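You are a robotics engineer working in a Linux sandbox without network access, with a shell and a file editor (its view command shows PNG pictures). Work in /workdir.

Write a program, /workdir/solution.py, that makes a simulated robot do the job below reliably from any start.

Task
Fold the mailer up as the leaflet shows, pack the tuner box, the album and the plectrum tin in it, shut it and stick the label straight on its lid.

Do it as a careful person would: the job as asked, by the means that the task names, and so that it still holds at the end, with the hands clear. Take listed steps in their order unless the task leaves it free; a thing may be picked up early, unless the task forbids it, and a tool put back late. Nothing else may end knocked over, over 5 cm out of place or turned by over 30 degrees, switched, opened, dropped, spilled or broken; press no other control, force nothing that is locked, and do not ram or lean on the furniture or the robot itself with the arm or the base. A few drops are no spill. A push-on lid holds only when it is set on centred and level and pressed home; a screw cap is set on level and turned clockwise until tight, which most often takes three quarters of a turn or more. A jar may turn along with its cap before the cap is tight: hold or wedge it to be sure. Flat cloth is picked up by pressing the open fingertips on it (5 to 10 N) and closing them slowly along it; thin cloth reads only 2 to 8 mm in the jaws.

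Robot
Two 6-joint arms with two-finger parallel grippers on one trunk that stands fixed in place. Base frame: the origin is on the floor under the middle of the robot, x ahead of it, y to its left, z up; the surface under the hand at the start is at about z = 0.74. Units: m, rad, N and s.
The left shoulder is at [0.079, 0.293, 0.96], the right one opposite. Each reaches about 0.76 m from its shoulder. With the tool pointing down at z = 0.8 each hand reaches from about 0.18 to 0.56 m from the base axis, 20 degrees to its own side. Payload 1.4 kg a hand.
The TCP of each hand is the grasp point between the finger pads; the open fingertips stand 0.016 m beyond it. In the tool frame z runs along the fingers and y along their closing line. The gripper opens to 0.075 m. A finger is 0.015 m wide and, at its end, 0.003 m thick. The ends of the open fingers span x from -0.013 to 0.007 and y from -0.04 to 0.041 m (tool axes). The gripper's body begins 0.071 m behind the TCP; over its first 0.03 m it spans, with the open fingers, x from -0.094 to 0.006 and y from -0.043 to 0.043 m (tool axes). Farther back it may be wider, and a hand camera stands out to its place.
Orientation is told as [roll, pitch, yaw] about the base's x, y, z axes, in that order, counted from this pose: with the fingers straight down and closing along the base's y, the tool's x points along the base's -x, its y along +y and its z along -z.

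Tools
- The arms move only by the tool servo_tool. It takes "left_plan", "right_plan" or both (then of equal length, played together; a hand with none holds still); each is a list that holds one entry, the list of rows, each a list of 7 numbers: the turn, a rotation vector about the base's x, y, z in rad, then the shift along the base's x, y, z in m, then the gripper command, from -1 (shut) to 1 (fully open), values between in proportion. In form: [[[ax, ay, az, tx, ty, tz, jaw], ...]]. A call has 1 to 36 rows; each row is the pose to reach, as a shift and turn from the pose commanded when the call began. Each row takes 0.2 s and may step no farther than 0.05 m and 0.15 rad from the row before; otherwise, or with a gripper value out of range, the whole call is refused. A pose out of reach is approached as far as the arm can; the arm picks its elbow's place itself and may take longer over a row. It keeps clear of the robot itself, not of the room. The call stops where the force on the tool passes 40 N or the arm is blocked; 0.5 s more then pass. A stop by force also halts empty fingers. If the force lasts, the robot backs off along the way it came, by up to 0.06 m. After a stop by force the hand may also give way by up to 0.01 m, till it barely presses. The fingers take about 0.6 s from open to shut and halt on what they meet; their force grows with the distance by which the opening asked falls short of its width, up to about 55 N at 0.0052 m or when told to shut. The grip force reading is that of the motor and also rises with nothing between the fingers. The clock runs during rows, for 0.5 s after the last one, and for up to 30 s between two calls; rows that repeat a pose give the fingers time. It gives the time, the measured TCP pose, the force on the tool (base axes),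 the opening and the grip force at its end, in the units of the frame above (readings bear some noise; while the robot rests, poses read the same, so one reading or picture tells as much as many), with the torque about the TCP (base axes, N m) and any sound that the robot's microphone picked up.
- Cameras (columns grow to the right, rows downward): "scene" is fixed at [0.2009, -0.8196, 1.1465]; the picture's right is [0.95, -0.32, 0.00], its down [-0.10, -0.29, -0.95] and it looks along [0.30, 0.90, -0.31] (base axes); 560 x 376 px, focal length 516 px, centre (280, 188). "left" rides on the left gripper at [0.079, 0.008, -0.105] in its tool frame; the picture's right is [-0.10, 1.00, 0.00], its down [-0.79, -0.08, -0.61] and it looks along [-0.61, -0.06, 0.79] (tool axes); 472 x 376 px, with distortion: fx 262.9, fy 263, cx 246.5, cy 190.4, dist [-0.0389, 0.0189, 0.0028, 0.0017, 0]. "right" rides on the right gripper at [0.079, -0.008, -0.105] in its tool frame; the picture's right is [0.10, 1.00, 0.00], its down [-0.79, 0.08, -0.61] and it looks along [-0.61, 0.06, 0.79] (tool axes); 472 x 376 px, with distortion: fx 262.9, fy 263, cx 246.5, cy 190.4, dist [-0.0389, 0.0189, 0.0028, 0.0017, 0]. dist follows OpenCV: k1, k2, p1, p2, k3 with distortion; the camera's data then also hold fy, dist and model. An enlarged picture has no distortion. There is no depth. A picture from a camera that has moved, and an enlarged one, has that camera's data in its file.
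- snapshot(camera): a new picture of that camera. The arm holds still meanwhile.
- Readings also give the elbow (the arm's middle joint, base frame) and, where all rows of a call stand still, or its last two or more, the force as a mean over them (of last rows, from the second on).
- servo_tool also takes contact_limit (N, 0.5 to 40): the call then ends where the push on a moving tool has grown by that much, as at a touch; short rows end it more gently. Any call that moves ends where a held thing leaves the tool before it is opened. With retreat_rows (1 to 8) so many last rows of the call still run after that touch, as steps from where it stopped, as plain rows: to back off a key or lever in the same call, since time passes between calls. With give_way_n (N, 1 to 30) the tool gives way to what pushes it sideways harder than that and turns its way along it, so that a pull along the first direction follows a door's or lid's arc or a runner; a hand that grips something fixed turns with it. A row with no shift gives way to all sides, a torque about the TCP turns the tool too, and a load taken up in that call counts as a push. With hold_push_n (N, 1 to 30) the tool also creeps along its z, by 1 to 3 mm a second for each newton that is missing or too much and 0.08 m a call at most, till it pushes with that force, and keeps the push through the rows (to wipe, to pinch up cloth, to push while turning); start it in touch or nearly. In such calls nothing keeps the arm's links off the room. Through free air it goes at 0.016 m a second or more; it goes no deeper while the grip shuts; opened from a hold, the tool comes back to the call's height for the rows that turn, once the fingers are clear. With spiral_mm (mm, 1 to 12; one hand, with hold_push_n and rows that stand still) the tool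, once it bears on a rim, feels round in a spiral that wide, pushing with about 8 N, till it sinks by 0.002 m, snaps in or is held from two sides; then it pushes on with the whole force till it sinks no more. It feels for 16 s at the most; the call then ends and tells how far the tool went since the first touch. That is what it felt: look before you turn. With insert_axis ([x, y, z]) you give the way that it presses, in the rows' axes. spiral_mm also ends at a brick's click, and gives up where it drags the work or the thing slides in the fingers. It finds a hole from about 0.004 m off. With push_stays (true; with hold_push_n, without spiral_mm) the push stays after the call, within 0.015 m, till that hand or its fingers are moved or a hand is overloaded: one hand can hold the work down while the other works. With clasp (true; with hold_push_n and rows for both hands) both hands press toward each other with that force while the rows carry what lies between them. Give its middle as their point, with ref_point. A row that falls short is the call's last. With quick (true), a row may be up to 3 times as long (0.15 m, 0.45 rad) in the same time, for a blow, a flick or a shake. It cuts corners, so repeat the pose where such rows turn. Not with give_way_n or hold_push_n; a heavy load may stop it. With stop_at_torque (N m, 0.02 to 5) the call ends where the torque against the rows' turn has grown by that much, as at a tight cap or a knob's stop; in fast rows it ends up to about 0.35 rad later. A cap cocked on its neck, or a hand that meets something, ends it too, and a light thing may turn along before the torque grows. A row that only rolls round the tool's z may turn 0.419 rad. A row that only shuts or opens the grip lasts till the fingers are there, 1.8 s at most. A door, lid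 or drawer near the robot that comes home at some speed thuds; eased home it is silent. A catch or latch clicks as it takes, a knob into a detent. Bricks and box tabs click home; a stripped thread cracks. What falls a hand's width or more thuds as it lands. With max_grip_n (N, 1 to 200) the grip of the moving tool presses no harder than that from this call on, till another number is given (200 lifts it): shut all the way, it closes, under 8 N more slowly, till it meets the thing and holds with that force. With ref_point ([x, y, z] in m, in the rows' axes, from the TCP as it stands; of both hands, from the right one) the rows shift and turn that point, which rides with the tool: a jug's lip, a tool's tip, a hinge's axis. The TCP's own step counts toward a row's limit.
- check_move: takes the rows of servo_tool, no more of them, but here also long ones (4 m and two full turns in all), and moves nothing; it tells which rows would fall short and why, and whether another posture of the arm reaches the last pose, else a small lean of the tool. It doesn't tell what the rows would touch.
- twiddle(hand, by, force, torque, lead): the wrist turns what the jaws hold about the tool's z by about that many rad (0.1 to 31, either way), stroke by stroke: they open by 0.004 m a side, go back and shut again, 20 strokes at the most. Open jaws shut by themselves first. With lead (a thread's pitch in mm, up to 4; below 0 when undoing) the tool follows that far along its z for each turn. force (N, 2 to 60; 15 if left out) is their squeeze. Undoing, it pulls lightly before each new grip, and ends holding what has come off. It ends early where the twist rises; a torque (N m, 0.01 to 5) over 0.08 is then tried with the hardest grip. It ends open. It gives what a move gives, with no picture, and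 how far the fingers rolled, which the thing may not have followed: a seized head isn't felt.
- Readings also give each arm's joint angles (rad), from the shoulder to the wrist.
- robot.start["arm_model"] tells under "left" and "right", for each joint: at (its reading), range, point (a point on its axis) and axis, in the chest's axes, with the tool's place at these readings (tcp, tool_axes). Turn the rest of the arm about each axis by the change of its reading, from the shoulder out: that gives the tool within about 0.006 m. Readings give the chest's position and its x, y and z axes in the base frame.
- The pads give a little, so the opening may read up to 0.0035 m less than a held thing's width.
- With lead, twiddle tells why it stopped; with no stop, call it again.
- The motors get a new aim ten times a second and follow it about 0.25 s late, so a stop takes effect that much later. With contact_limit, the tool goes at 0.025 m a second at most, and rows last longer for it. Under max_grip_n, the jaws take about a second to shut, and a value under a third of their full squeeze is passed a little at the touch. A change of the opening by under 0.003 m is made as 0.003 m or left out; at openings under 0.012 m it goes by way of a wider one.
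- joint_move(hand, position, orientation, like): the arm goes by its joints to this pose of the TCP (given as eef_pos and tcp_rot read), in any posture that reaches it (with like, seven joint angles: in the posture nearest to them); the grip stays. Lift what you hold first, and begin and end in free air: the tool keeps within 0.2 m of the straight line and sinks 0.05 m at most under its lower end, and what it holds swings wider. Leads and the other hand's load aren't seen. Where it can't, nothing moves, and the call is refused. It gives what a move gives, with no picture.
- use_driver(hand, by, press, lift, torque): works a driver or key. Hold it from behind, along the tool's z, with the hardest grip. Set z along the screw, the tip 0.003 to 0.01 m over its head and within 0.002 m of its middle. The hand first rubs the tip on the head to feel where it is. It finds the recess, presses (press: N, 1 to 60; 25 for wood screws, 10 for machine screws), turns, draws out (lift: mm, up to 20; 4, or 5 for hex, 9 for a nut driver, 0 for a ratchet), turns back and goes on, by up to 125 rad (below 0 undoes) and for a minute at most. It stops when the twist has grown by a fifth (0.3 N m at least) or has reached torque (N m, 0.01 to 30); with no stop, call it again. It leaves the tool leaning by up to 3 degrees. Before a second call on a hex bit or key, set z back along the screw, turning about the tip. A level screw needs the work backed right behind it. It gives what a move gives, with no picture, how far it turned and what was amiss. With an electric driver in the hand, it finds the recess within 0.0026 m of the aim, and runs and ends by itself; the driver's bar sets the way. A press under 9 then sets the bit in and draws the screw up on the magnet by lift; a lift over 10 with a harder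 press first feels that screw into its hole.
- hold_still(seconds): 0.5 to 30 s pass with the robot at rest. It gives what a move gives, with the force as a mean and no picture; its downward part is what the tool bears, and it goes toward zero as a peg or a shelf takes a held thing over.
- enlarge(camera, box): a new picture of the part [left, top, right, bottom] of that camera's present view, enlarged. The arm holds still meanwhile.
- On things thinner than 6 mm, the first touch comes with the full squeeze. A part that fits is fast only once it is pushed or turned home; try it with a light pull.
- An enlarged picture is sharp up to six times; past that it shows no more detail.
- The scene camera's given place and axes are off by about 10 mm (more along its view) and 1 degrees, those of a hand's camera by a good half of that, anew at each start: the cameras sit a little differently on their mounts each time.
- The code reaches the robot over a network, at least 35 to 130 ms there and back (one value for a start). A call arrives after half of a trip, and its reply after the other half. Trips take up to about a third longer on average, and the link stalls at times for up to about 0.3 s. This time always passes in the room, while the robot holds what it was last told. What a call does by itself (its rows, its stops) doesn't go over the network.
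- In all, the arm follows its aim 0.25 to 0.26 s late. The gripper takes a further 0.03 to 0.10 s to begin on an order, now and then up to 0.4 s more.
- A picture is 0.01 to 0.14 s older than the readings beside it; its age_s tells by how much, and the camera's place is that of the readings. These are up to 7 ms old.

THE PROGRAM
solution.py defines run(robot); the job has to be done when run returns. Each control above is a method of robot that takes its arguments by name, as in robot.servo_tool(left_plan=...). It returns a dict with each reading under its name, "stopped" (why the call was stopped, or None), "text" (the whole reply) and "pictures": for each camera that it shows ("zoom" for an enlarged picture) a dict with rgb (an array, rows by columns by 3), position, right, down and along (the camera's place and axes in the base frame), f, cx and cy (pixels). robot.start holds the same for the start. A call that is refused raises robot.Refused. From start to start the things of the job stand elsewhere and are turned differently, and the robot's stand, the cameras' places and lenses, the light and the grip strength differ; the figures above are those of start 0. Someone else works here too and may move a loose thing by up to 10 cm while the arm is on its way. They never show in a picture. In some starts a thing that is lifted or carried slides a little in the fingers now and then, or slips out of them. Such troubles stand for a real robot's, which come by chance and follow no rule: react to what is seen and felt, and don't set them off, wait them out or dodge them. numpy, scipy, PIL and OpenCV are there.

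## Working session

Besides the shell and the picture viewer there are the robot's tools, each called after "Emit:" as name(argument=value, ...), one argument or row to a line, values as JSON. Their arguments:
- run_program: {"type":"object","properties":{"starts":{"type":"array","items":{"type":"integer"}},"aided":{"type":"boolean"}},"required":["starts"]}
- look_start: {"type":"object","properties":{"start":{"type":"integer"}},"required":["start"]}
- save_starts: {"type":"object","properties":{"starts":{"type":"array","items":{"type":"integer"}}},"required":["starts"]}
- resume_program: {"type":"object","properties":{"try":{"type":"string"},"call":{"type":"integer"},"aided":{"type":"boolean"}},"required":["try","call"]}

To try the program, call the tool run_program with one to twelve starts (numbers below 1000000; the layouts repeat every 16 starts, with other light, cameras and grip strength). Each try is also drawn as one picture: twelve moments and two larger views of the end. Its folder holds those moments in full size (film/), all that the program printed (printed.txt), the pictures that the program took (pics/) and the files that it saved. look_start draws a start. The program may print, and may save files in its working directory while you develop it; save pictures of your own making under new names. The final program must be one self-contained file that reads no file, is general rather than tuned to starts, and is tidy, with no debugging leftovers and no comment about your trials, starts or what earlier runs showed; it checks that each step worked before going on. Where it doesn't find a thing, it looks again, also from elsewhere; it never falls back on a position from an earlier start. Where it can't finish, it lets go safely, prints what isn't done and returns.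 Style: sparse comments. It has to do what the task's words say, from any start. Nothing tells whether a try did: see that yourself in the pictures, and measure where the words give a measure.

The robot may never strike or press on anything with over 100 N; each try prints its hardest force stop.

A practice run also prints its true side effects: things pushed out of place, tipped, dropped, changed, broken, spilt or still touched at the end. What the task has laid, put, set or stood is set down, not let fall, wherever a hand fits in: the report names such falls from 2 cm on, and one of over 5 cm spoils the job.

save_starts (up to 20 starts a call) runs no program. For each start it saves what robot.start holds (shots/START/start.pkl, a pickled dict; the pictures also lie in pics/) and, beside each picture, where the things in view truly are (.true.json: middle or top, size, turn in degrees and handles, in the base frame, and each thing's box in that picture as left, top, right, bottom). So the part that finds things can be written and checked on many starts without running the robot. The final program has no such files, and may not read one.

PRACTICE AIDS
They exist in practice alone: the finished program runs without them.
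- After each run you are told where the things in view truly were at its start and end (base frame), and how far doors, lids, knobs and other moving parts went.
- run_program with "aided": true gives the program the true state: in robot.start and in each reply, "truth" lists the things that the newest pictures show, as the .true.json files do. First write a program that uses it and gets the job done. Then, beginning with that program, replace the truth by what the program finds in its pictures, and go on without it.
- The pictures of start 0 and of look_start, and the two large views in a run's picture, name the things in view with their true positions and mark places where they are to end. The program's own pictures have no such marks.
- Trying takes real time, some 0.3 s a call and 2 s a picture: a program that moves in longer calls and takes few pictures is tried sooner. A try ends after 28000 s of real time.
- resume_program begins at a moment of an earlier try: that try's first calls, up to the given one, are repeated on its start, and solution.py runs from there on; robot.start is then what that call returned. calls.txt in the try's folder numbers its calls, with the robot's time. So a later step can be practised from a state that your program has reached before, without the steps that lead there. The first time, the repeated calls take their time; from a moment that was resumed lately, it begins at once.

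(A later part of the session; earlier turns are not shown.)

```bash
cd /workdir && cat src/folds.py src/table.py
```

```text
NAME = {1: "l", -1: "r"}
STEADY = 12.0  # N with which the mailer is held down by its front wall


def radians(**angles):
    return {n: a * D for n, a in angles.items()}


class Folds(Hands):
    """How the hands go about each fold."""

    def prise_plan(self, arm, panel, edge, out, roll=44, lean=(0.1, 0), other=None):
        o, choices = self.way(*out), []
        pivot = app(self.frame(panel), [*edge, 0]) - 0.0705 * o
        pivot[2] = TABLE + THICK
        other = self.occupied(self.other(arm)) if other is None else other
        for s in (-1, 1):
            def aim(a, up=0.0):
                leans = [(Y * s, o * np.cos(a * D) + Z * np.sin(a * D), 30), (Z, self.way(*lean, -1), 3)]
                return Aim(pivot + up * Z, [0, -s * 0.0375, 0], leans, 0.075, -(0 if up else HOLD) * Z, self.things(), other, touch=not up)
            choices.append([aim(-2.3, 0.03), aim(-2.3), aim(roll / 2), aim(roll)])
        return self.plan(arm, choices, 4)

    def take_edge(self, plan):
        """Stands one finger beyond a flat flap's crease and squeezes the other on its edge."""
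        arm, far, offset = plan.arm, plan.aims[0].on, 0.0
        inward = unit(plan.poses[1][:3, :3] @ far * [1, 1, 0])
        for _ in range(4):
            self.land(arm, shift(self.approach(plan)[1], offset * inward))
            arm.lever = 0.4 * far
            self.move({arm: [Way(push=-HOLD * Z), Way(push=2.5 * inward - HOLD * Z)]})
            self.move({arm: Way(opening=0.0)}, hold=3, max_grip_n=10)
            if arm.width > 0.063:
                arm.rest()
                return
            offset += 0.003 if arm.width > 0.052 else -0.003
            self.leave_edge(arm)
        raise Failed("a flap's edge was not caught")

    def roll_edge(self, plan):
        """Rolls the hand about the standing finger, which lifts the edge."""
        arm, poses = plan.arm, plan.poses
        on = unit(plan.aims[0].on) * arm.width / 2
        pivot, arm.lever = app(arm.goal, on), 1.2 * on
        turns = [blend(poses[k], poses[k + 1], t)[:3, :3] for k in (1, 2) for t in (0.5, 1)]
        return [Way(pose(R, pivot - R @ on)) for R in turns]

    def leave_edge(self, arm):
        self.move({arm: Way(opening=0.075, push=NO_PUSH)}, max_grip_n=200)
        arm.lever = np.zeros(3)
        arm.rest()
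        self.move({arm: Way(shift(arm.goal, 0.03 * Z))})

    def hook(self, panel, edge, out, s, opening, keys, lean=(0.1, 0), other=NOTHING):
        """Aims for a finger that takes a raised flap by its edge and swings it up; shut fingers use their outside.

        A key is (hinge angles, how far the tip is past the edge, force along the flap, force across it, undercut)."""
        o, lean, aims = self.way(*out), self.way(*lean, -1), []
        for angles, depth, along, across, undercut in keys:
            T = self.frame(panel, **angles)
            by_tip = (o * np.cos(undercut * D) - Z * np.sin(undercut * D)) @ T[:3, :3] @ [*out, 0] < 0
            at, up = app(T, [*(np.array(edge) - depth * by_tip * np.array(out)), 0]), depth * (not by_tip)
            on = [0, s * (opening / 2 if opening else -0.003 - 0.19 * up), -up]
            tilt = (undercut + (0 if opening else 11)) * D
            leans = [(Y * s, o * np.cos(tilt) - Z * np.sin(tilt), ramp(T[2, 2], [0.3, 0.9], [8, 20])), (Z, lean, 4)]
            if not aims:
                aims = [Aim(at + 0.009 * o + up * Z, on, leans, opening, things=self.things(), other=other, touch=not up) for up in (0.035, 0)]
            aims.append(Aim(at, on, leans, opening, T[:3, :3] @ [*(-along * np.array(out)), across], self.things([panel], **angles), other))
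        return aims

    def pinch(self, panel, place, along, s, angles, opening=0.0, back=0.0, push=NO_PUSH, on=0, skip=(), firm=25, other=NOTHING, dip=0.0):
        """The aim for fingers astride a flap, pointing along it or dipping under it."""
        T = self.frame(panel, **angles)
        z = T[:3, :3] @ unit([*along, 0])
        z, normal = z * np.cos(dip) - T[:3, 2] * np.sin(dip), T[:3, 2] * np.cos(dip) + z * np.sin(dip)
        at = app(T, [*place, MID * (1 - abs(on)) - 0.02 * np.sin(dip)]) - back * z
        return Aim(at, [0, -on * s * opening / 2, 0], [(Y * s, normal, 25), (Z, z, firm)], opening, push, self.things([panel, *skip], **angles), other)

    def front_plan(self, arm, now, other=NOTHING):
        """Hooks the front wall up, takes it between the fingers and bends it over."""
        choices, v = [], 0.05 * arm.side
        for s in (-1, 1):
            keys = [(radians(front=a), ramp(a, [now, max(32, now + 5)], [min(0.0625 * np.sin(now * D), 0.02) + 0.001, 0.011]), ramp(a, [25, 60], [6.5, 1]),
                     ramp(a, [now, max(20, now + 5)], [0.5, 4.5]), 16)
                    for a in np.maximum((now, now + 5, now / 2 + 18, 36, 48, 60, 74), now)]
            aims = self.hook("front", (-0.129, v), (-1, 0), s, 0.04, keys, other=other)
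            grasp = ("front", (-0.1, v), (1, -0.62 * arm.side), -s)
            aims.append(self.pinch(*grasp, radians(front=78), 0.04, push=self.way(1, 0, 0.15) * 4, on=1))
            aims.append(self.pinch(*grasp, radians(front=78)))
            aims += [self.pinch(*grasp, radians(front=a), push=-8 * Z) for a in (92, 110, 125, 139, 152)]
            choices.append(aims)
        return self.plan(arm, choices, 5)

    def front_ear_plan(self, arm, other=NOTHING):
        """Takes a front ear by its edge and bends it round."""
        k, ear = arm.side, "fear_" + NAME[arm.side]
        grasp = (ear, (-0.099, k * 0.146), (1, 0), -k)
        now, front = self.angles[ear] / D, min(self.angles["front"] / D, 88)
        aims = [self.pinch(*grasp, {}, 0.035, back) for back in (0.05, 0.0)]
        aims += [self.pinch(*grasp, radians(**{ear: max(a, now)}, front=front), other=other) for a in (now, 20, 45, 70, 92, 112, 132, 152)]
        return self.plan(arm, [aims], 1)

    def slip_under(self, under, length):
        """The aims that bring a fingertip down on the table and along it to where `under` has it."""
        under.at[2] = TABLE
        back = -length * unit(under.leans[1][1] * [1, 1, 0])
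        return [Aim(under.at + back + up * Z, under.on, under.leans, under.opening, things=self.things(), touch=not up) for up in (0.035, 0)] + [under]

    def side_grip(self, panel, k, s, angles, place, slant, opening, force=(0, 0), dip=0, on=0):
        """The aim for fingers astride a flap of the back wall or lid; force is (along the back wall, across it)."""
        push = self.frame("back", **angles)[:3, :3] @ [-force[0], 0, force[1]]
        along = (np.sin(slant * D), -k * np.cos(slant * D))
        return self.pinch(panel, (place[0], k * place[1]), along, s, angles, opening, push=push, on=on, firm=6 if opening else 20, dip=dip * D)

    def back_plan(self, arm):
        """Slides a finger under a lid wing, swings lid and back wall up, takes the wing and bends them over."""
        k, wing, choices = arm.side, "wing_" + NAME[arm.side], []
        for s in (-1, 1):
            def aim(a, place, slant, dip=0, opening=0.024, force=(0, 2.5), bent=8, on=1):
                return self.side_grip(wing, k, s, radians(back=a, lid=min(a, 2), **{wing: bent}), place, slant, opening, force, dip, on)
            aims = self.slip_under(aim(0, (0.187, 0.107), 30, 36, 0.05, (0, 0), 0), 0.06)
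            aims += [aim(*key) for key in ((14, (0.187, 0.106), 30, 28, 0.045), (23, (0.185, 0.105), 28, 18, 0.035), (35, (0.182, 0.105), 20, 10, 0.03),
                                           (48, (0.18, 0.106), 5, 3), (65, (0.178, 0.109), -18), (85, (0.176, 0.113), -32), (105, (0.176, 0.116), -32))]
            aims += [aim(105, (0.176, 0.118), -32, 0, 0.0, (4, 2.2), bent, 0) for bent in (5, -24)]
            aims += [aim(a, (0.176, 0.118), -32, 0, 0.0, (ramp(a, [105, 145], [7, 5]), ramp(a, [120, 150], [2.2, 8])), 0, 0) for a in (105, 120, 132, 142, 151)]
            aims.append(aim(90, (0.176, 0.118), -32, 0, 0.0, (0, 0), 0, 0))
            choices.append(aims)
        return self.plan(arm, choices, 4)

    def back_ear_plan(self, arm, other=NOTHING):
        """Pushes a back ear round with the shut fingertips."""
        k, ear = arm.side, "bear_" + NAME[arm.side]
        now, aims = self.angles[ear] / D, []
        for a, away, up in ((now, 0.016, 0.03), (now, 0.016, 0), (now, 0, 0), *[(a, 0, 0) for a in range(19, 160, 14) if a > now + 8]):
            angles = radians(**{ear: a})
            T = self.frame(ear, **angles)
            n, out = T[:3, 2], k * T[:3, 1]
            lean = self.way(ramp(a, [15, 120], [0, 0.55]), -k * ramp(a, [40, 140], [0.85, 0.3]), -1)
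            camera = self.way(-1, -k * ramp(a, [15, 110], [0, 1.2]))
            aims.append(Aim(app(T, [0.1, k * 0.146, -0.005 - away]) + up * unit(Z + out), leans=[(Z, lean, 6), (X, unit(camera - lean * (camera @ lean)), 3)],
                            push=n * 1.2 * (not away), things=self.things(**angles), other=other, touch=not away, room=0.008 if away else 0.025))
        return self.plan(arm, [aims], 3)

    def upright_plan(self, arm):
        """Takes a lid wing and brings the back wall upright."""
        k, wing, choices = arm.side, "wing_" + NAME[arm.side], []
        now = self.angles["back"] / D
        for s, slant in ((-1, -30), (1, -30), (-1, -55), (1, -55)):
            def aim(a, opening, back=0.0, force=0):
                place = 0.195 - back * np.sin(slant * D), 0.124 + back * np.cos(slant * D)
                return self.side_grip(wing, k, s, radians(back=a), place, slant, opening, (force, 0))
            choices.append([aim(now, 0.045, 0.06), aim(now, 0.045), aim(now, 0), aim((now + 94) / 2, 0, force=4), aim(94, 0, force=5), aim(88, 0.06), aim(88, 0.06, 0.06)])
        return self.plan(arm, choices, 4)

    def steady_plan(self, arm, other=NOTHING):
        """Takes the front wall, stands it upright and holds the mailer down by it."""
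        choices = []
        for s in (-1, 1):
            for v, slant in ((0.04, 0.6), (0.055, 0.3)):
                def aim(angles, opening=0.0, back=0.0, **more):
                    return self.pinch("front", (-0.101, v * arm.side), (1, -slant * arm.side), s, angles, opening, back, firm=12, other=other, **more)
                choices.append([aim({}, 0.04, 0.06), aim({}, 0.04), aim({}), aim(radians(front=90), push=-STEADY * Z)])
        return self.plan(arm, choices, 4)

    def side_plan(self, arm, rolled):
        """Pushes a side wall up from below, rolls its inner half over and squeezes it home between the fingers."""
        k, n, choices = arm.side, NAME[arm.side], []
        outer, top, inner = "outer_" + n, "top_" + n, "inner_" + n
        o, lean = self.way(0, k), self.way(0.2, 0, -1)

        def shape(a, b):
            bent = ramp(b, [0, 26, 113, 135, 180], [0, 13, 100, 92, 90])
            return radians(**{outer: a, top: bent, inner: b - bent})
        for s in (-1, 1):
            def aim(at, tilt, things, opening=0.0, push=NO_PUSH, face=0.003, up=0.0, touch=True):
                leans = [(Y * s, o * np.cos(tilt * D) - Z * np.sin(tilt * D), 20), (Z, lean, 3)]
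                return Aim(at, [0, -s * (opening / 2 + face + 0.19 * up), -up], leans, opening, push, things, touch=touch)

            def rest(a, b):
                return self.things([outer, top, inner, "fear_" + n, "bear_" + n], **shape(a, b))
            aims = [aim(self.spot(-0.03, k * 0.262, 0.045), 42, self.things(), touch=False)]
            aims += [aim(self.spot(-0.03, k * v, 0.008), 42, rest(0, 0)) for v in (0.254, 0.225)]
            for a, tilt, up, opening in ((12, 42, 0.018, 0), (26, 42, 0.018, 0), (42, 40, 0.018, 0), (58, 34, 0, 0), (74, 28, 0, 0.012), (89, 24, 0, 0.026)):
                T = self.frame(inner, **shape(a, 12))
                at = app(T, [ramp(a, [20, 90], [-0.03, -0.01]), k * (0.241 if up else 0.223), 0])
                aims.append(aim(at, tilt, rest(a, 12), opening, 1.6 * T[:3, 2] - ramp(a, [12, 58], [2, 0]) * k * T[:3, 1], up=up))
            for b, r, tilt, spare, force in ((26, 41, 24, 0.016, 3), (38, 36, 25, 0.016, 3), (50, 31, 27, 0.016, 4), (63, 27, 30, 0.012, 5), (76, 24, 28, 0.006, 6),
                                             (90, 23, 23, 0.003, 7), (103, 23, 19, 0.002, 7), (115, 23, 16, 0.002, 7), (119, 33, 14, 0.001, 6), (124, 44, 11, 0, 4),
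                                             (137, 44, 7, -0.001, 3), (150, 45, 3, 0, 2), (160, 45, 0, 0, 0), (180, 44, 0, -0.01, 0), (180, 50, 0, -0.01, 18)):
                at = app(self.frame(inner, **shape(90, b)), [-0.008, k * (0.178 + r / 1000), 0])
                opening = max(((self.spot(0, k * 0.1095) - at) @ o + spare) / np.cos(tilt * D), 0)
                push = -force * unit(Z + ramp(b, [26, 90], [1.2, 0]) * o)
                aims.append(aim(at, tilt, rest(90, b), opening, push, ramp(b, [76, 105, 160, 180], [0.003, 0, 0, 0.005])))
            if rolled:
                aims = [aim(aims[-3].at + 0.07 * Z, 0, self.things(), aims[-3].opening, face=0)] + aims[-3:]
            choices.append(aims)
        return self.plan(arm, choices, 5)

    def tuck_plan(self, arm):
        """Takes the tuck flap from the side and rolls it over, with the lid leaning back."""
        k = arm.side
        grasp = ("tuck", (0.294, k * 0.068), (-0.24, -k * 0.97), -k)
        aims = [self.pinch(*grasp, {}, 0.04, back) for back in (0.06, 0.0)] + [self.pinch(*grasp, {})]
        aims += [self.pinch(*grasp, radians(tuck=a, lid=lid), firm=15) for a, lid in ((28, 0), (54, -3), (78, -8), (100, -13), (116, -18), (130, -24))]
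        return self.plan(arm, [aims + [self.pinch(*grasp, radians(tuck=66, lid=-4), 0.024, back, firm=15) for back in (0, 0.06)]], 2)

    def wing_plan(self, arm):
        """One finger pushes a lid wing round; the other passes behind the lid, and they crimp the crease."""
        k, wing, choices = arm.side, "wing_" + NAME[arm.side], []
        T = self.frame("lid")
        R = T[:3, :3]
        keys = [(0, 0.056, 0.19, -0.018, 0.05, 0), (0, 0.056, 0.141, -0.018, 0.05, 0)]
        for a in (0, 18, 36, 54, 72, 90, 108, 126):
            c, n = np.cos(a * D), np.sin(a * D)
            keys.append((a, 0.056, 0.1005 + 0.041 * c + 0.0015 * n, 0.041 * n - 0.0015 * c - 0.003 * (a < 90), ramp(a, [54, 72, 108, 126], [0.05, 0.062, 0.058, 0.044]), 3.5))
        keys += [(142, 0.06, 0.058, 0.029, 0.033, 2), (148, 0.064, 0.038, 0.029, 0.031, 0), (162, 0.064, 0.038, 0.019, 0.0205, 0), (95, 0.064, 0.15, 0.05, 0.07, 0)]
        for s in (-1, 1):
            aims = []
            for a, height, v, ahead, opening, force in keys:
                leans = [(Y * s, R[:, 2], 20), (Z, R @ [-0.57, -k * 0.82, 0], 8)]
                push = force * R @ [0, -k * np.sin(min(a, 100) * D), np.cos(min(a, 100) * D)]
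                things = self.things([wing] * bool(v < 0.145) + ["lid"] * (a > 100), **radians(**{wing: a}))
                aims.append(Aim(app(T, [0.1295 + height, k * v, MID + ahead]), [0, s * opening / 2, 0], leans, opening, push, things))
            choices.append(aims)
        return self.plan(arm, choices, 4)

    def close_plan(self, arm, other=NOTHING):
        """Rides the tuck crease down between the fingers, squeezes the tuck in behind the front wall and presses the lid home."""
        now, choices = self.angles["tuck"] / D, []
        for s in (-1, 1):
            aims = []
            for lid, tuck, r, reach, opening, tilt, down, back in (
                    (0, now, 20, 0, 36, 0, 0, 0), (0, now, 20, 0, 36, 0, 0, 0), (3, now + 3, 20, 0, 36, 0, 4, 0), (13, 78, 20, 0, 36, 0, 5.5, 0), (25, 79, 21, 0, 35, 0, 4, 0),
                    (38, 81, 24, 15, 0, 0, 3, 0), (47, 90, 30, 28, 0, 0, 3, 0.5), (54, 104, 36, 42, 0, 0, 3, 1.5), (60, 113, 38, 48, 0, 0, 3, 2.5),
                    (69, 111, 30, 50, 0, 0, 3, 2.5), (76, 106, 19, 50, 0, 0, 3, 2.5), (78, 100, 0, 45, 70, 12, 3, 0), (85, 95, 0, 40, 70, 8, 4, 0), (92, 88, 0, 35, 70, 5, 8, 0)):
                angles = radians(lid=lid, tuck=tuck)
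                front = app(self.frame("tuck", **angles), [0.259 + r / 1000, 0, 0])
                rear = app(self.frame("lid", **angles), [0.259 - reach / 1000, 0, 0])
                across = self.way(np.cos(tilt * D), 0, np.sin(tilt * D)) if opening else unit(rear - front)
                width = opening / 1000 or np.linalg.norm(rear - front)
                at = (front + across * width / 2 if r else rear - across * width / 2) + 0.03 * Z * (not aims)
                leans = [(Y * s, across, 25), (Z, unit(np.cross(self.way(0, 1), across) - 0.45 * self.way(0, arm.side)), 5)]
                push = self.way(1, 0) * back - down * Z
                aims.append(Aim(at, leans=leans, opening=width, push=push, things=self.things(["lid", "tuck"], **angles), other=other))
            choices.append(aims)
        return self.plan(arm, choices, 4)

    def stop_plan(self, arm, other=NOTHING):
        """Stands the fingertips on the table, close behind the back wall."""
        leans = [(Z, self.way(-0.35, -0.65 * arm.side, -0.7), 3)]
        down = Aim(self.spot(0.077, 0.02 * arm.side), leans=leans, push=-10 * Z, things=self.things(), other=other, room=0.008)
        above = Aim(down.at + self.way(0.3, 0, 1) * 0.035, leans=leans, things=self.things(), touch=False, room=0.01)
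        return self.plan(arm, [[above, down]], 8)


STATION = np.array([0.365, 0.008, -4 * D])  # where the mailer suits both arms best
GRIP = 25.0  # N on the things to be packed
DRAG = 10.0  # N with which each hand presses on the blank to slide it


def placed(x):
    return pose(rv(Z * x[2]), [x[0], x[1], TABLE])


class Table(Folds):
    """Finding the things on the table and moving them about."""

    def overview(self):
        """Finds the things to be packed and the label, and maps the free table."""
        self.edge = self.corners()[:, 0].min() - 0.01
        views = []
        for arm, point, way in ((self.left, (0.68, 0.06), (0.7, -0.25)), (self.left, (0.5, 0.33), (0.3, 0)), (self.left, (0.3, 0.3), (0.1, 0)),
                                (self.right, (0.68, -0.06), (0.7, 0.25)), (self.right, (0.44, -0.31), (0.25, 0))):
            self.watch(arm, [*point, TABLE], [*way, -1], 0.4)
            views.append(self.picture(arm.name))
        views.append(self.picture("scene"))
        for name in ITEMS:
            self.seek_item(name, views)
        self.seek_label(views)
        self.bare = bare_table(views) | covered([item.corners() for item in self.items.values()], 0.015) | covered(flat_outlines(self.M), 0.009)
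        self.bare &= ~covered([self.fixed], 0.012)

    def search(self, find, views, spots):
        """What find makes of these pictures, or else of new ones taken of these spots."""
        found = find(views) if views else None
        for spot in spots:
            if found is not None:
                break
            arm = self.left if spot[1] > -0.03 else self.right
            self.watch(arm, [*spot[:2], TABLE], [0.3, 0, -1], 0.33)
            found = find([self.picture(arm.name), self.picture("scene")])
        return found

    def seek_item(self, name, views=()):
        last = [self.items.pop(name).T[:2, 3]] if name in self.items else []
        spots = last + [(0.33, 0.25), (0.55, 0.2), (0.45, 0.45), (0.35, 0.0), (0.45, -0.3)]
        item = self.search(lambda v: find_item(v, name, GRID[..., 0] > self.edge), views, spots)
        require(item, "the %s was not found" % name)
        self.items[name] = item

    def seek_label(self, views=()):
        last = [] if self.label is None else [self.label[:2, 3]]
        label = self.search(find_label, views, last + [(0.5, -0.25), (0.5, -0.42), (0.5, 0.3)])
        require(label is not None, "the label was not found")
        self.label = label
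        feeder = Block(self.label @ pose(np.eye(3), [0.026, 0, -FEEDER[2]]), FEEDER)
        self.fixed = np.vstack([feeder.points(), Block(self.label, [*LABEL, 0.001]).points()])

    def best_station(self, edge):
        """The handiest place for the mailer that is clear of the feeder and the leaflet and behind that edge."""
        room = cv2.distanceTransform((self.bare | (GRID[..., 0] < 0.35)).astype(np.uint8), cv2.DIST_L2, 5) * CELL
        rim = each(frames(np.eye(4), self.angles)[RIM_PANEL[RIM_CUT]], RIM_AT[RIM_CUT])
        rim = rim[rim[:, 2] < 0.03]

        def cost(x):
            P = app(placed(x), rim)
            near = np.maximum(0.02 - room[tuple((cells(P) // 16)[:, ::-1].T)], 0)
            return np.sum(((x - STATION) / [0.015, 0.025, 7 * D]) ** 2) + np.sum((near / 0.012) ** 2) + (max(edge - P[:, 0].min(), 0) / 0.004) ** 2
        return placed(min((STATION + np.subtract(k, (7, 4, 4)) * [0.007, 0.01, 3 * D] for k in np.ndindex(16, 9, 9)), key=cost))

    def make_room(self):
        """Sets aside what lies where the blank and the hands are to go, and slides the blank into place."""
        stations = self.best_station(self.edge), self.best_station(self.edge - 0.05), placed(STATION)
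        outlines = [P for M in stations for t in (0, 0.33, 0.67, 1) for P in flat_outlines(blend(self.M, M, t))[::1 if t else 99]]
        needed = covered(outlines, 0.02) | covered([P for M in stations for P in flat_outlines(M)], 0.05)
        for name in sorted(ITEMS, key=lambda n: -self.items[n].T[1, 3]):
            if (covered([self.items[name].corners()]) & needed).any():
                self.set_aside(name, *self.fetch(name))
        self.drag_to(stations[0])

    def grip_plan(self, arm, name):
        item, choices = self.items[name], []
        things, opening = self.things([name]), min(item.size[1] + 0.026, 0.075)
        reach = item.T[:3, 3] - arm.chain.point[0]
        for s in (-1, 1):
            along, across = s * item.T[:3, 0], s * item.T[:3, 1]
            leans = [(Y, -across, 9), (Y, 0.0, 15), (Z, -Z * np.cos(0.33) - along * np.sin(0.33), 6)]
            offset = -np.sign(along @ reach) * ramp(np.linalg.norm(reach[:2]), (0.5, 0.6), (0, item.size[0] / 2 - 0.018))
            down = Aim(item.T[:3, 3] + offset * along + 0.002 * Z, leans=leans, opening=opening, things=things, other=self.occupied(self.other(arm)))
            choices.append([Aim(down.at + 0.05 * Z, leans=leans, opening=opening, things=things), down])
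        return self.plan(arm, choices, 10)

    def find_near(self, name, view):
        item = self.items[name]
        return find_item([view], name, covered([item.corners()], 0.04), item.T[2, 3] - TABLE)

    def fetch(self, name):
        """Takes an item across its width; gives the arm and the item's pose in the hand."""
        for _ in range(5):
            item = self.items[name]
            arm = self.left if item.T[1, 3] > -0.1 else self.right
            plan = self.grip_plan(arm, name)
            self.travel(arm, plan.Q[0], plan.aims[0].opening)
            self.settle(arm, tol=0.002, tries=2)
            seen = self.find_near(name, self.picture(arm.name))
            if seen is None:
                self.seek_item(name)
                continue
            self.items[name], error = seen, seen.T[:3, 3] - item.T[:3, 3]
            twist = (yaw_of(seen.T) - yaw_of(item.T) + np.pi / 2) % np.pi - np.pi / 2
            if np.linalg.norm(error) > 0.015 or abs(twist) > 0.2:
                continue
            above, down = [shift(turn(Z, item.T[:3, 3], twist) @ T, error) for T in plan.poses]
            self.move({arm: Way(above)})
            self.land(arm, down)
            self.move({arm: Way(shift(arm.goal, 0.002 * Z))})
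            self.move({arm: Way(opening=0.0)}, hold=6, max_grip_n=GRIP)
            if abs(arm.width - item.size[1]) < 0.007:
                across = unit(arm.at[:3, 1] * [-1, -1, 0])
                middle = seen.T[:3, 3] + across * (across @ (arm.at[:3, 3] - seen.T[:3, 3]))
                del self.items[name]
                self.carrier = arm
                return arm, inv(arm.at) @ pose(np.c_[np.cross(across, Z), across, Z], middle)
            self.move({arm: [Way(opening=0.075), Way(), Way(), Way(above)]}, max_grip_n=200)
            self.seek_item(name)
        raise Failed("the %s could not be picked up" % name)

    def put_plan(self, arm, held, width, places, firm):
        """Ways to set a held thing down at one of these places, each reached by a row of offsets."""
        choices, things = [], self.things()
        for T, offsets in places:
            leans = [(held[:3, 0], T[:3, 0], firm), (held[:3, 2], Z, 40)]
            choices.append([Aim(T[:3, 3] + d, held[:3, 3], leans, width + 0.012, things=things, other=self.occupied(self.other(arm)))
                            for d in (*offsets, 0)])
        return self.plan(arm, choices, 2)

    def put(self, name, held, plan):
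        """Carries an item along a plan, sets it down and sees where it lies."""
        arm, width = plan.arm, ITEMS[name][1]
        for leg in (lambda: self.move({arm: Way(shift(arm.goal, 0.04 * Z), speed=0.015)}),
                    lambda: self.travel(arm, plan.Q[0], 0.0, 0.035),
                    lambda: self.move({arm: [Way(T, speed=0.02) for T in plan.poses[:-1]]}),
                    lambda: self.move({arm: Way(shift(plan.poses[-1], 0.012 * Z), speed=0.012)})):
            last = Block(arm.at @ held, ITEMS[name])
            leg()
            if arm.width < width - 0.008:
                self.carrier, self.items[name] = None, last
                self.move({arm: Way(shift(arm.goal, 0.03 * Z), width + 0.012)}, max_grip_n=200)
                return self.seek_item(name)
        self.land(arm, plan.poses[-1])
        self.move({arm: Way(opening=width + 0.012)}, hold=2, max_grip_n=200)
        self.carrier, self.items[name] = None, Block(plan.poses[-1] @ held, ITEMS[name])
        self.move({arm: Way(plan.poses[-2], speed=0.015)})
        seen = self.find_near(name, self.picture(arm.name))
        if seen is None:
            return self.seek_item(name)
        self.items[name] = seen

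    def set_aside(self, name, arm, held):
        here = (arm.at @ held)[:3, 3]
        taken = covered([item.corners() for item in self.items.values()] + flat_outlines(self.M) + flat_outlines(placed(STATION)), 0.075)
        free = cv2.erode((self.bare & (GRID[..., 0] > self.edge)).astype(np.uint8), np.ones((31, 31), np.uint8)).astype(bool) & ~taken
        reach = np.linalg.norm(GRID - arm.chain.point[0][:2], axis=-1)
        cost = np.linalg.norm(GRID - here[:2], axis=-1) + 3 * np.abs(reach - np.clip(reach, 0.26, 0.45)) + 3 * np.maximum(0.39 - arm.side * GRID[..., 1], 0) + ~free
        spot = np.r_[GRID[np.unravel_index(cost.argmin(), cost.shape)], TABLE]
        inward = yaw_of(np.c_[arm.chain.point[0] - spot])
        plan = self.put_plan(arm, held, ITEMS[name][1], [(placed([*spot[:2], inward]), [0.04 * Z])], 2)
        self.put(name, held, plan)

    def drag_to(self, goal):
        """Slides the flat blank with the fingertips of both hands."""
        arms = self.left, self.right
        for _ in range(5):
            distance, angle = gap(self.M, goal)
            if distance < 0.011 and angle < 3.5 * D:
                return
            plans = {}
            for a in arms:
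                leans, points = [(Z, unit([0.1, -0.25 * a.side, -1]), 2)], [app(blend(self.M, goal, t), [0.01, 0.135 * a.side, THICK]) for t in (0, 0.5, 1)]
                aims = [Aim(p, leans=leans, push=-DRAG * Z, things=self.things()) for p in points]
                plans[a] = self.plan(a, [[Aim(points[0] + 0.03 * Z, leans=leans, things=self.things())] + aims], 4)
            for a in arms:
                self.travel(a, plans[a].Q[0], 0.0)
                self.land(a, plans[a].poses[1])
            pull = {a: 0.45 * DRAG * (p.aims[3].at - p.aims[1].at) / max(np.linalg.norm(p.aims[3].at - p.aims[1].at), 0.008) for a, p in plans.items()}
            self.move({a: [Way(push=-DRAG * Z), Way(push=pull[a] - DRAG * Z), *[Way(T, speed=0.006) for T in p.poses[2:]]] for a, p in plans.items()})
            for _ in range(3):
                short = {a: (p.poses[3] - a.at)[:3, 3] * [1, 1, 0] for a, p in plans.items()}
                if max(map(np.linalg.norm, short.values())) > 0.004:
                    self.move({a: Way(shift(a.goal, 0.8 * d), speed=0.004) for a, d in short.items()})
            self.move({a: Way(push=-DRAG * Z) for a in arms})
            self.move({a: [Way(pose(a.goal[:3, :3], a.at[:3, 3]), push=NO_PUSH), Way(shift(a.at, 0.05 * Z))] for a in arms})
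            self.M = goal
            self.park(*arms)
            self.look(0.024)
        raise Failed("the blank could not be slid into place")

    def packed(self, name):
        """Whether an item lies in the mailer, clear of where the lid's flaps come down."""
        u, v, _ = app(inv(self.M), self.items[name].corners()).T
        return np.abs(v).max() < 0.09 and -0.052 < u.min() and u.max() < 0.068

    def pack(self, name, v, level):
        """Lays an item in the mailer at v, on what lies there up to that level."""
        if name not in self.items:
            self.seek_item(name)
        for _ in range(5):
            if self.packed(name):
                self.park(self.left, self.right)
                self.look()
                return
            arm, held = self.fetch(name)
            T = self.M @ pose(rv(Z * arm.side * np.pi / 2), [-0.002, v, THICK + level])
            over = (0.085 - level) * Z
            plan = self.put_plan(arm, held, ITEMS[name][1], [(T, [over + self.way(0, 1) * (0.2 * arm.side - v), over])], 25)
            if max(plan.costs) > 15:
                self.set_aside(name, arm, held)
            else:
                self.put(name, held, plan)
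        raise Failed("the %s is not packed" % name)
```

```bash
cd /workdir && cat src/world.py src/things.py src/label.py
```

```text
class Failed(Exception):
    """A step could not be done."""


def require(condition, trouble):
    if not condition:
        raise Failed(trouble)


STAND = np.array(slab(-0.12, 0.15, -0.42, 0.42, 0.835) + slab(-0.12, 0.15, -0.42, 0.42, 0.895))


class World(Body):
    """The robot with its cameras and what it knows of the mailer."""

    def __init__(self, robot):
        super().__init__(robot)
        self.M = None  # the mailer's floor on the table
        self.angles = dict.fromkeys(PANELS, 0.0)
        self.locked = set()  # the hinges that can no longer move
        self.loose = {}  # the ranges of the hinges that the present step may move
        self.scene_fix = np.zeros(6)
        self.lenses = {c: self.view_of(c, pic) for c, pic in robot.start["pictures"].items()}

    def picture(self, camera, box=None):
        r = self.robot.snapshot(camera=camera) if box is None else self.robot.enlarge(camera=camera, box=box)
        return self.view_of(camera, next(iter(r["pictures"].values())))

    def view_of(self, camera, pic):
        view = View(pic)
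        view.arm = self.arms.get(camera)
        view.nominal = view.T
        if view.arm:
            view.on_hand, view.width = inv(view.arm.reported) @ view.T, view.arm.width
            view.q = view.arm.q - view.arm.zero
        self.place_view(view)
        return view

    def place_view(self, view):
        arm = view.arm
        view.T = arm.chain.fk(view.q + arm.zero) @ nudge(view.on_hand, arm.mount) if arm else nudge(view.nominal, self.scene_fix)
        view.blocked[:] = 0
        for a in self.arms.values():
            hand, links = a.solids()
            block(view, hand[:-2] if a is arm else hand + links, 5)
        if not arm:
            block(view, [STAND])

    def zoom(self, camera, points, margin=0.02):
        """An enlarged picture that takes in these points; None if the camera faces elsewhere."""
        full, arm = self.lenses[camera], self.arms.get(camera)
        Q = app(inv(arm.at @ nudge(full.on_hand, arm.mount) if arm else nudge(full.nominal, self.scene_fix)), np.array(points))
        px = full.project(Q)
        shown = (Q[:, 2] > 0.03) & np.all((px > 0) & (px < full.size), 1)
        if shown.mean() < 0.25:
            return None
        px = px[shown]
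        half = np.ptp(px, axis=0) / 2 + margin / Q[shown, 2].mean() * full.f[0]
        half = min(max(np.max(half / full.size), 0.085), 0.5) * full.size
        mid = np.clip((px.max(0) + px.min(0)) / 2, half, full.size - half)
        return self.picture(camera, None if half[0] > 0.45 * full.size[0] else [int(v) for v in (*(mid - half), *(mid + half))])

    def views(self, points, margin=0.03):
        return [v for v in (self.zoom(c, points, margin) for c in self.lenses) if v]

    def look(self, step=0.008, **ranges):
        """Brings the mailer's place and angles up to date; ranges are those of the hinges that may have moved."""
        reach = [self.corners(**{n: r[k] * D for n, r in ranges.items()}) for k in (0, 1)]
        fit = Fit(self.views(np.vstack(reach + [self.corners()])), self.M, self.angles, self.locked).run(ranges, step)
        if fit.share < 0.5:
            wide = Fit([self.picture(c) for c in self.lenses], self.M, self.angles, self.locked)
            wide.search_round()
            fit = max(fit, wide.run(ranges), key=lambda f: f.share)
        self.M, self.angles = fit.M, fit.angles
        return fit

    def corners(self, **angles):
        return np.vstack([app(T, P) for T, P in zip(frames(self.M, {**self.angles, **angles}), OUTLINES)])

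    def calibrate(self, sights):
        """Joint zero errors of both arms and the blank's place, from hand pictures of the flat blank."""
        M0 = self.M

        def unpack(x):
            return nudge(M0, [x[0], x[1], x[2], 0, 0, x[3]]), {self.left: x[4:10], self.right: x[10:16]}

        weights = []
        for view, C, cov in sights:
            tip = app(inv(C) @ inv(view.on_hand), [0, 0, -0.1])
            G = np.block([[np.eye(3), np.cross(np.eye(3), tip)], [np.zeros((3, 3)), np.eye(3)]])
            noise = G @ np.diag([0.0008] * 3 + [0.003] * 3) ** 2 @ G.T
            weights.append(np.linalg.cholesky(np.linalg.inv(cov + noise)).T)
        scale = np.r_[0.05, 0.05, 0.001, 0.2, [0.025] * 12, [0.004] * 6]

        def mount(arm, x):
            turned = x[16:19] if arm is self.left else x[19:22]
            m = arm.mount + np.r_[0, 0, 0, turned]
            m[:3] -= np.cross(turned, [0, 0, 0.13])
            return m

        def res(x):
            M, zero = unpack(x)
            e = []
            for (view, C, _), W in zip(sights, weights):
                T = view.arm.chain.fk(view.q + zero[view.arm]) @ nudge(view.on_hand, mount(view.arm, x))
                E = inv(C) @ inv(T) @ M
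                e.append(W @ np.r_[E[:3, 3], logr(E[:3, :3])])
            return np.r_[np.concatenate(e), x / scale]
        r = least_squares(res, np.zeros(22), loss="soft_l1", x_scale=scale)
        self.M, zero = unpack(r.x)
        return zero, {a: mount(a, r.x) for a in zero}

    def survey(self):
        """Finds the blank and calibrates the arms and cameras on it."""
        L, R = self.left, self.right
        self.move({a: Way(self.home(a), 0.075) for a in (L, R)})
        sights, views = [], {L: [], R: []}
        for a in (R, L):
            self.move({a: Way(tool([-0.25, -0.25 * a.side, -1], [-1, 0.35 * a.side, 0], [0.35, 0.04 * a.side, 0.93]))})
            views[a].append(self.picture(a.name))
            view = views[a][0]
            a.mount = fit_mount(views[a])
            self.place_view(view)
            C, cov, share = fit_view(view, inv(view.T) @ find_blank(view), {})
            if share > 0.4:
                sights.append((view, C, cov))
            self.move({a: Way(self.home(a))})
        require(sights, "the blank was not found")
        M = sights[0][0].T @ sights[0][1]
        self.M = pose(rv(Z * np.arctan2(M[1, 0], M[0, 0])), [*M[:2, 3], TABLE])
        for a in (R, L):
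            s = a.side
            for z, x, p in (([0.1, -0.2, -1], [-1, 0.1, 0], [0.03, 0.10, 0.10]), ([0.3, -0.3, -1], [-0.1, 1, 0], [0.0, -0.03, 0.10]),
                            ([0.5, -0.6, -1], [0.4, 1, 0], [0.1, 0.02, 0.13]), ([0, -0.7, -1], [-1, 0.2, 0], [0.06, 0.03, 0.10]),
                            ([-0.1, 0.1, -1], [-0.5, -1, 0], [0.0, 0.16, 0.11])):
                flip = [1, s, 1]
                place = app(self.M, np.multiply(p, flip))
                place[:2] = max(place[0], 0.33), s * max(s * place[1], -0.05)
                T = tool(np.multiply(z, flip), np.multiply(x, flip), place)
                if a.chain.ik(T, margin=0.08)[1] > 1e-3:
                    continue
                self.move({a: Way(T)})
                view = self.picture(a.name)
                views[a].append(view)
                C, cov, share = fit_view(view, inv(view.T) @ self.M, {})
                if share < 0.5:
                    C, cov, share = fit_view(view, inv(view.T) @ find_blank(view), {})
                if share > 0.45:
                    sights.append((view, C, cov))
            self.move({a: Way(self.home(a))})
            a.mount = fit_mount(views[a])
        zero, mount = self.calibrate(sights)
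        for a in (L, R):
            a.zero, a.mount = zero[a], mount[a]
            a.read(self.reply)
            a.rest()
        self.calibrate_scene()

    def calibrate_scene(self):
        view = self.zoom("scene", self.corners(), 0.04)
        best = (0, None)
        for C0 in (inv(view.T) @ self.M, inv(view.T) @ find_blank(view)):
            C, _, share = fit_view(view, C0, {}, sigma=(0.03, 0.03))
            best = max(best, (share, C), key=lambda b: b[0])
        if best[0] > 0.3:
            E = inv(view.nominal) @ self.M @ inv(best[1])
            self.scene_fix = np.r_[E[:3, 3], logr(E[:3, :3])]

    def home(self, a):
        return tool([0, 0, -1], [-1, 0.3 * a.side, 0], [0.33, 0.27 * a.side, 0.95])


LABEL = np.array([0.114, 0.076])
NIP = 0.012  # how much of the label's length is between the fingers


def hull_points(view, P):
    """Of these points, those on the rim of their picture, with their pixels and outward normals."""
    px = view.project(app(inv(view.T), P))
    hull = cv2.convexHull(px.astype(np.float32))[:, 0]
    t = np.roll(hull, -1, 0) - hull
    n = np.c_[t[:, 1], -t[:, 0]] / (np.linalg.norm(t, axis=1)[:, None] + 1e-9)
    depth = px @ n.T - np.sum(n * hull, 1)
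    i = np.flatnonzero((depth.max(1) > -0.7) & view.free(px))
    return i, px[i], n[depth[i].argmax(1)]


def fit_rim(views, tones, model, sigma, reaches=(20, 12, 7, 4, 3)):
    """The x for which the points model(x) fill what is bright in each view's tone, and the share of rim found."""
    sigma = np.array(sigma, float)
    x = np.zeros(len(sigma))
    for reach in reaches:
        found, count = [], 10
        for v, tone in zip(views, tones):
            i, px, normal = hull_points(v, model(x))
            seen, ok = find_steps(v, px, normal, reach, tone)
            found.append((v, i[ok], seen[ok], normal[ok]))
            count += len(i)

        def res(x):
            P = model(x)
            return np.concatenate([np.sum((v.project(app(inv(v.T), P[i])) - seen) * n, 1) for v, i, seen, n in found] + [2 * x / sigma])
        r = least_squares(res, x, loss="cauchy", f_scale=max(reach / 4, 1), x_scale=sigma, max_nfev=15)
        x = r.x
    return x, np.sum(np.abs(r.fun[:-len(x)]) < 1.3) / count


def rectangle(a, b, step=0.003):
    return panel_rim(np.array([(-a, -b), (a, -b), (a, b), (-a, b)]) / 2, step)


def panel_rim(outline, step):
    return np.array([a + (b - a) * t for a, b in zip(outline, np.roll(outline, -1, 0))
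                     for t in np.linspace(0, 1, int(np.linalg.norm(b - a) / step) + 1, endpoint=False)])


def bent(s, slopes):
    """Reach and drop at lengths s beyond the fingers, for the slopes of the label's three thirds."""
    knots = np.maximum(np.arange(4) * LABEL[0] / 3 - NIP, 0)
    return np.array([np.interp(s, knots, np.r_[0, np.cumsum(f(slopes) * np.diff(knots))]) for f in (np.cos, np.sin)])


def hanging(sag):
    """The held label's rim in the frame of its root: x along it, z out of its face."""
    P = rectangle(*LABEL) + [LABEL[0] / 2 - NIP, 0]
    reach, drop = bent(P[:, 0], [0, 0.8 * sag, sag])
    return np.c_[reach + np.minimum(P[:, 0], 0), P[:, 1], -drop][(P[:, 0] > 0) | (np.abs(P[:, 1]) > 0.02)]


class Block:
    """A box-shaped thing; T is the middle of its underside."""

    def __init__(self, T, size):
        self.T, self.size = T, np.array(size)

    def corners(self):
        a, b, h = self.size / [2, 2, 1]
        return app(self.T, slab(-a, a, -b, b, 0) + slab(-a, a, -b, b, h))

    def points(self):
        return surface(self.corners(), 0.015)


ITEMS = {"tuner box": (0.07, 0.048, 0.018), "album": (0.085, 0.04, 0.016), "plectrum tin": (0.06, 0.045, 0.016)}
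FEEDER = (0.118, 0.12, 0.075)
CELL = 0.003
GRID = np.stack(np.meshgrid(np.arange(0.1, 0.9, CELL), np.arange(-0.66, 0.66, CELL), indexing="ij"), -1)


def colour(view, name):
    """1 where a picture has this thing's colour, with its print closed over."""
    r, g, b = np.moveaxis(view.im, 2, 0)
    mask = {"tuner box": lambda: (g > 1.03 * r + 2) & (g > 1.1 * b + 2),
            "album": lambda: (b > 0.98 * r + 2) & (b > 0.97 * g) & (b > 0.98 * r + 0.1 * g + 4),
            "plectrum tin": lambda: (r - 2 * g + b > 0.16 * r + 3) & (r > 1.2 * b + 10),
            "label": lambda: (b > 0.68 * g) & (b > 0.62 * r) & (b > 0.55 * np.percentile(g, 90))}[name]()
    size = max(3, int(0.008 * view.f[0] / max(view.T[2, 3] - TABLE, 0.2))) | 1
    return cv2.morphologyEx(mask.astype(np.float32), cv2.MORPH_CLOSE, np.ones((size, size)))


def from_above(view, image, height):
    """An image laid out on the plane at that height over the table, and which cells the camera sees."""
    Q = app(inv(view.T), np.dstack([GRID, np.full(GRID.shape[:2], TABLE + height)]))
    px = view.project(Q)
    return view.sample(image, px), view.free(px) & (Q[..., 2] > 0.05) & (np.linalg.norm(Q[..., :2], axis=-1) < 1.3 * Q[..., 2])


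def cells(P):
    return np.round((P[:, :2] - GRID[0, 0])[:, ::-1] / CELL * 16).astype(np.int32)


def match(layers, yaws):
    """The best place and turn for rectangles (size, offset, weight) laid on maps, and its score."""
    n, best = int(0.13 / CELL), (-np.inf, None)
    for yaw in yaws:
        R, score = rv(Z * yaw * D), 0
        for votes, (a, b), offset, weight in layers:
            shape = np.zeros((2 * n + 1,) * 2, np.float32)
            corners = (rectangle(a, b, 1) + [offset, 0]) @ R[:2, :2].T
            cv2.fillPoly(shape, [cells(corners + GRID[n, n])], 1, shift=4)
            score = score + cv2.filter2D(votes.astype(np.float32), -1, shape * weight / shape.sum(), borderType=cv2.BORDER_CONSTANT)
        k = np.unravel_index(score.argmax(), score.shape)
        best = max(best, (score[k], pose(R, [*GRID[k], TABLE])), key=lambda b: b[0])
    return best


def merged(views, images, height):
    """The mean of several images on one plane, the nearer cameras counting more."""
    total, weight = 0, 1e-3
    for v, image in zip(views, images):
        flat, seen = from_above(v, image, height)
        w = seen * (0.3 / np.linalg.norm(GRID - v.T[:2, 3], axis=-1).clip(0.2)) ** 2
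        total, weight = total + w * flat, weight + w
    return total / weight


def find_item(views, name, where, level=0.0):
    """An item within the cells `where`; None if the pictures don't show it."""
    a, b, h = ITEMS[name]
    tones = [colour(v, name) for v in views]
    votes = merged(views, tones, level + 0.7 * h) * where
    score, T = match([(votes, (a, b), 0, 2.2), (votes, (a + 0.03, b + 0.03), 0, -2.2)], range(0, 180, 15))
    T[2, 3] += level
    edges = np.vstack([np.c_[rectangle(a, b), np.full(len(rectangle(a, b)), z)] for z in (0, h)])
    x, share = fit_rim(views, [100 * cv2.GaussianBlur(t, (0, 0), 1) for t in tones], lambda x: app(on_table(T, x), edges), (0.01, 0.01, 0.4))
    DEV('item', name, score, share)
    return Block(on_table(T, x), ITEMS[name]) if score > 0.55 else None


def find_label(views):
    """The label's pose on the feeder, x leading away from its free end; None if the pictures don't show it."""
    tones = [colour(v, "label") for v in views]
    white = merged(views, tones, FEEDER[2]) * (GRID[..., 0] > 0.33)
    dark = merged(views, [((v.im[..., 0] < 1.25 * v.im[..., 2] + 6) & (t == 0)).astype(np.float32) for v, t in zip(views, tones)], FEEDER[2])
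    score, T = match([(white, LABEL, 0, 1), (dark, FEEDER[:2], 0.026, 2), (dark, LABEL, 0, -1)], range(-60, 61, 6))
    T[2, 3] += FEEDER[2]
    rim = np.c_[rectangle(*LABEL), np.zeros(len(rectangle(*LABEL)))]
    x, share = fit_rim(views, [v.im[..., 2] for v in views], lambda x: app(shift(on_table(T, x), x[3] * Z), rim), (0.01, 0.01, 0.2, 0.002), (12, 7, 4, 3))
    DEV('label', score, share)
    return shift(on_table(T, x), x[3] * Z) if score > 1.1 else None


def bare_table(views):
    """The cells in which some camera sees the table or the card on it."""
    bare = np.zeros(GRID.shape[:2], bool)
    for v in views:
        card, table = card_mask(v)
        ratio = v.im[..., 2] / (v.im[..., 1] + 1)
        flat, seen = from_above(v, ratio * table, 0.0)
        near = seen & (flat > 0) & (np.abs(GRID[..., 0] - 0.45) < 0.15) & (np.abs(GRID[..., 1]) < 0.4)
        if near.any():
            flat, _ = from_above(v, (card | table & (ratio < np.median(flat[near]) + 0.06)).astype(np.float32), 0.0)
            bare |= seen & (flat > 0.5)
    return cv2.medianBlur(bare.astype(np.uint8), 5) > 0


def covered(outlines, margin=0.0):
    """The cells within a margin of these convex outlines."""
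    mask = np.ones(GRID.shape[:2], np.uint8)
    for P in outlines:
        cv2.fillConvexPoly(mask, cv2.convexHull(cells(P)), 0, shift=4)
    return cv2.distanceTransform(mask, cv2.DIST_L2, 5) * CELL <= margin


def flat_outlines(M):
    return [app(M, P) for P in OUTLINES]


def yaw_of(T):
    return np.arctan2(T[1, 0], T[0, 0])


ROOT = pose(np.c_[Z, -X, -Y], [0, 0, 0])  # the pinched label in the hand: x along it, z out of its face
LID = 0.0655  # height of the shut lid
FIELD = np.array([0.002, -0.02])  # where on the lid the leaflet has the label


class Label(Table):
    """Taking the label off its feeder and sticking it on the lid."""

    def peel_plan(self, arm):
        R = self.label[:3, :3] @ rv(Y * 35 * D)
        keys = (-0.04, 0.01, 0.026), (0, 0, 0.026), (0, 0, 0), (0.008, 0.02, 0), (0.02, 0.05, 0), (0.035, 0.08, 0), (0.035, 0.12, 0), (0.035, 0.16, 0)
        aims = [Aim(app(self.label, [NIP - LABEL[0] / 2 + x, 0, z]), leans=[(-Y, R[:, 2], 25), (Z, R[:, 0], 15)], opening=opening,
                    things=self.things(["feeder"]), other=self.occupied(self.other(arm))) for x, z, opening in keys]
        return self.plan(arm, [aims], 2)

    def peel(self, arm):
        """Pinches the label's free end and peels it off its backing."""
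        self.seek_label()
        plan = self.peel_plan(arm)
        self.travel(arm, plan.Q[0], 0.026)
        self.settle(arm)
        seen = find_label(self.views(Block(self.label, [*LABEL, 0.001]).corners(), 0.08))
        require(seen is not None and gap(seen, self.label)[0] < 0.012, "the label has moved")
        self.follow(plan, [1], 0.004)
        self.settle(arm)
        self.follow(plan, [2])
        self.move({arm: Way()}, hold=3)
        self.follow(plan, range(3, 8), 0.004)

    def lay_plan(self, arm, root, sag, pitches):
        """Sets the label's far end down first and lets the rest down behind it."""
        far, u, choices = self.spot(FIELD[0] + LABEL[0] / 2 - 0.002, FIELD[1], LID), self.way(1, 0), []
        for p in np.array(pitches) * D:
            leans = [(root[:3, 1], self.way(0, 1), 60), (root[:3, 0], u * np.cos(p) - Z * np.sin(p), 12), (root[:3, 0], u, 1.5)]
            hang, aims = (p + 0.8 * sag, p + sag), []
            for slopes, up in ((hang, 0.025), (hang, 0), ((0.8 * p, 0.7 * p), 0), ((0.57 * p, 0.35 * p), 0), ((0.33 * p, 0), 0), ((0, 0), 0.001)):
                reach, drop = bent(LABEL[0] - NIP, [p, *slopes])
                aims.append(Aim(far - reach * u + (drop + up) * Z, root[:3, 3], leans, things=self.things(), other=self.occupied(self.other(arm))))
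            choices.append(aims)
        plan = self.plan(arm, choices, 2)
        plan.pitch = pitches[plan.choice]
        return plan

    def see_held_label(self, arm, root, sag):
        """How the label sits in the hand and hangs, as seen together with the mailer."""
        points = [self.spot(u, v, z) for u in (-0.07, 0.07) for v in (-0.11, 0.11) for z in (0, 0.17)]
        views = [v for v in (self.zoom(c, points, 0.01) for c in (self.other(arm).name, "scene")) if v]
        fit = Fit(views, self.M, self.angles, self.locked)
        fit.refine((14, 9, 5, 3, 3), {}, 0.001)
        if fit.share < 0.4:
            fit = self.look(0.016)
            views = fit.views
        self.M = fit.M
        for k, view in enumerate(views):
            view.T = inv(fit.camera(k))
        x, share = fit_rim(views, [v.im[..., 2] for v in views], lambda x: app(arm.at @ nudge(root, x), hanging(sag + x[6])),
                           (0.008, 0.005, 0.003, 0.04, 0.1, 0.08, 0.15))
        return nudge(root, x), sag + x[6], share

    def stick_label(self):
        helper, arm = self.left, self.right
        self.park(helper)
        self.peel(arm)
        root, sag = ROOT, 0.15
        plan = self.lay_plan(arm, root, sag, (35, 45, 55))
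        self.travel(arm, arm.chain.ik(shift(plan.poses[0], 0.03 * Z), plan.Q[0])[0], 0.0, 0.05)
        self.watch(helper, self.spot(0.02, -0.02, 0.1), self.way(-0.45, -0.55, -0.7), 0.25)
        for _ in range(3):
            root, sag, share = self.see_held_label(arm, root, sag)
            require(share > 0.3, "the label isn't in the hand")
            plan = self.lay_plan(arm, root, sag, [plan.pitch])
            self.follow(plan, [0])
            self.settle(arm)
        for T in plan.poses[1:]:
            self.move({arm: Way(T, speed=0.003)})
            self.settle(arm, tries=1)
        hold = self.dab_plan(helper, [(FIELD[0] + 0.01, FIELD[1] + 0.005)], 0.0, 10, (-0.3, -0.5))
        self.travel(helper, hold.Q[0], 0.0)
        self.land(helper, hold.poses[1])
        self.move({helper: Way(push=-10 * Z)})
        self.move({arm: Way(opening=0.016)}, hold=2)
        self.move({arm: [Way(shift(arm.goal, -back * self.way(1, 0) - down * Z), speed=0.003)
                         for back, down in ((0.006, 0.003), (0.012, 0.006), (0.02, 0.008), (0.03, 0.008), (0.045, 0.005), (0.06, -0.02))]})
        self.let_up(hold)
        self.park(helper, arm)

    def dab_plan(self, arm, spots, opening, force, lean):
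        choices, things, other = [], self.things(["lid", "tuck"]), self.occupied(self.other(arm))
        for s in (-1, 1):
            leans, aims = [(Z, self.way(*lean, -1), 2), (Y * s, self.way(0, 1), 20 if opening else 0)], []
            for p in spots:
                aims += [Aim(self.spot(*p, LID + 0.025), leans=leans, opening=opening, other=other),
                         Aim(self.spot(*p, LID), leans=leans, opening=opening, push=-force * Z, things=things, other=other)]
            choices.append(aims)
        return self.plan(arm, choices, 8)

    def dab(self, arm, spots, opening, force):
        """Presses on the lid with the fingertips, at one spot after another; gives how far it stood proud."""
        plan = self.dab_plan(arm, spots, opening, force, (0.1, -0.2 * arm.side))
        poses = self.approach(plan)
        for above, down in zip(poses[::2], poses[1::2]):
            self.move({arm: [Way(above), Way(shift(down, -0.003 * Z), speed=0.005), Way(push=-force * Z)]}, hold=2)
            proud = (arm.at - down)[2, 3]
            self.move({arm: [Way(push=NO_PUSH), Way(above, speed=0.01)]})
        DEV('proud', proud * 1000)
        return proud

    def smooth_label(self):
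        self.look()
        for opening in (0.016, 0.054):
            self.dab(self.right, [FIELD + [u, 0] for u in (0, 0.022, 0.044, -0.022, -0.044)], opening, 8)
        self.park(self.right)
```

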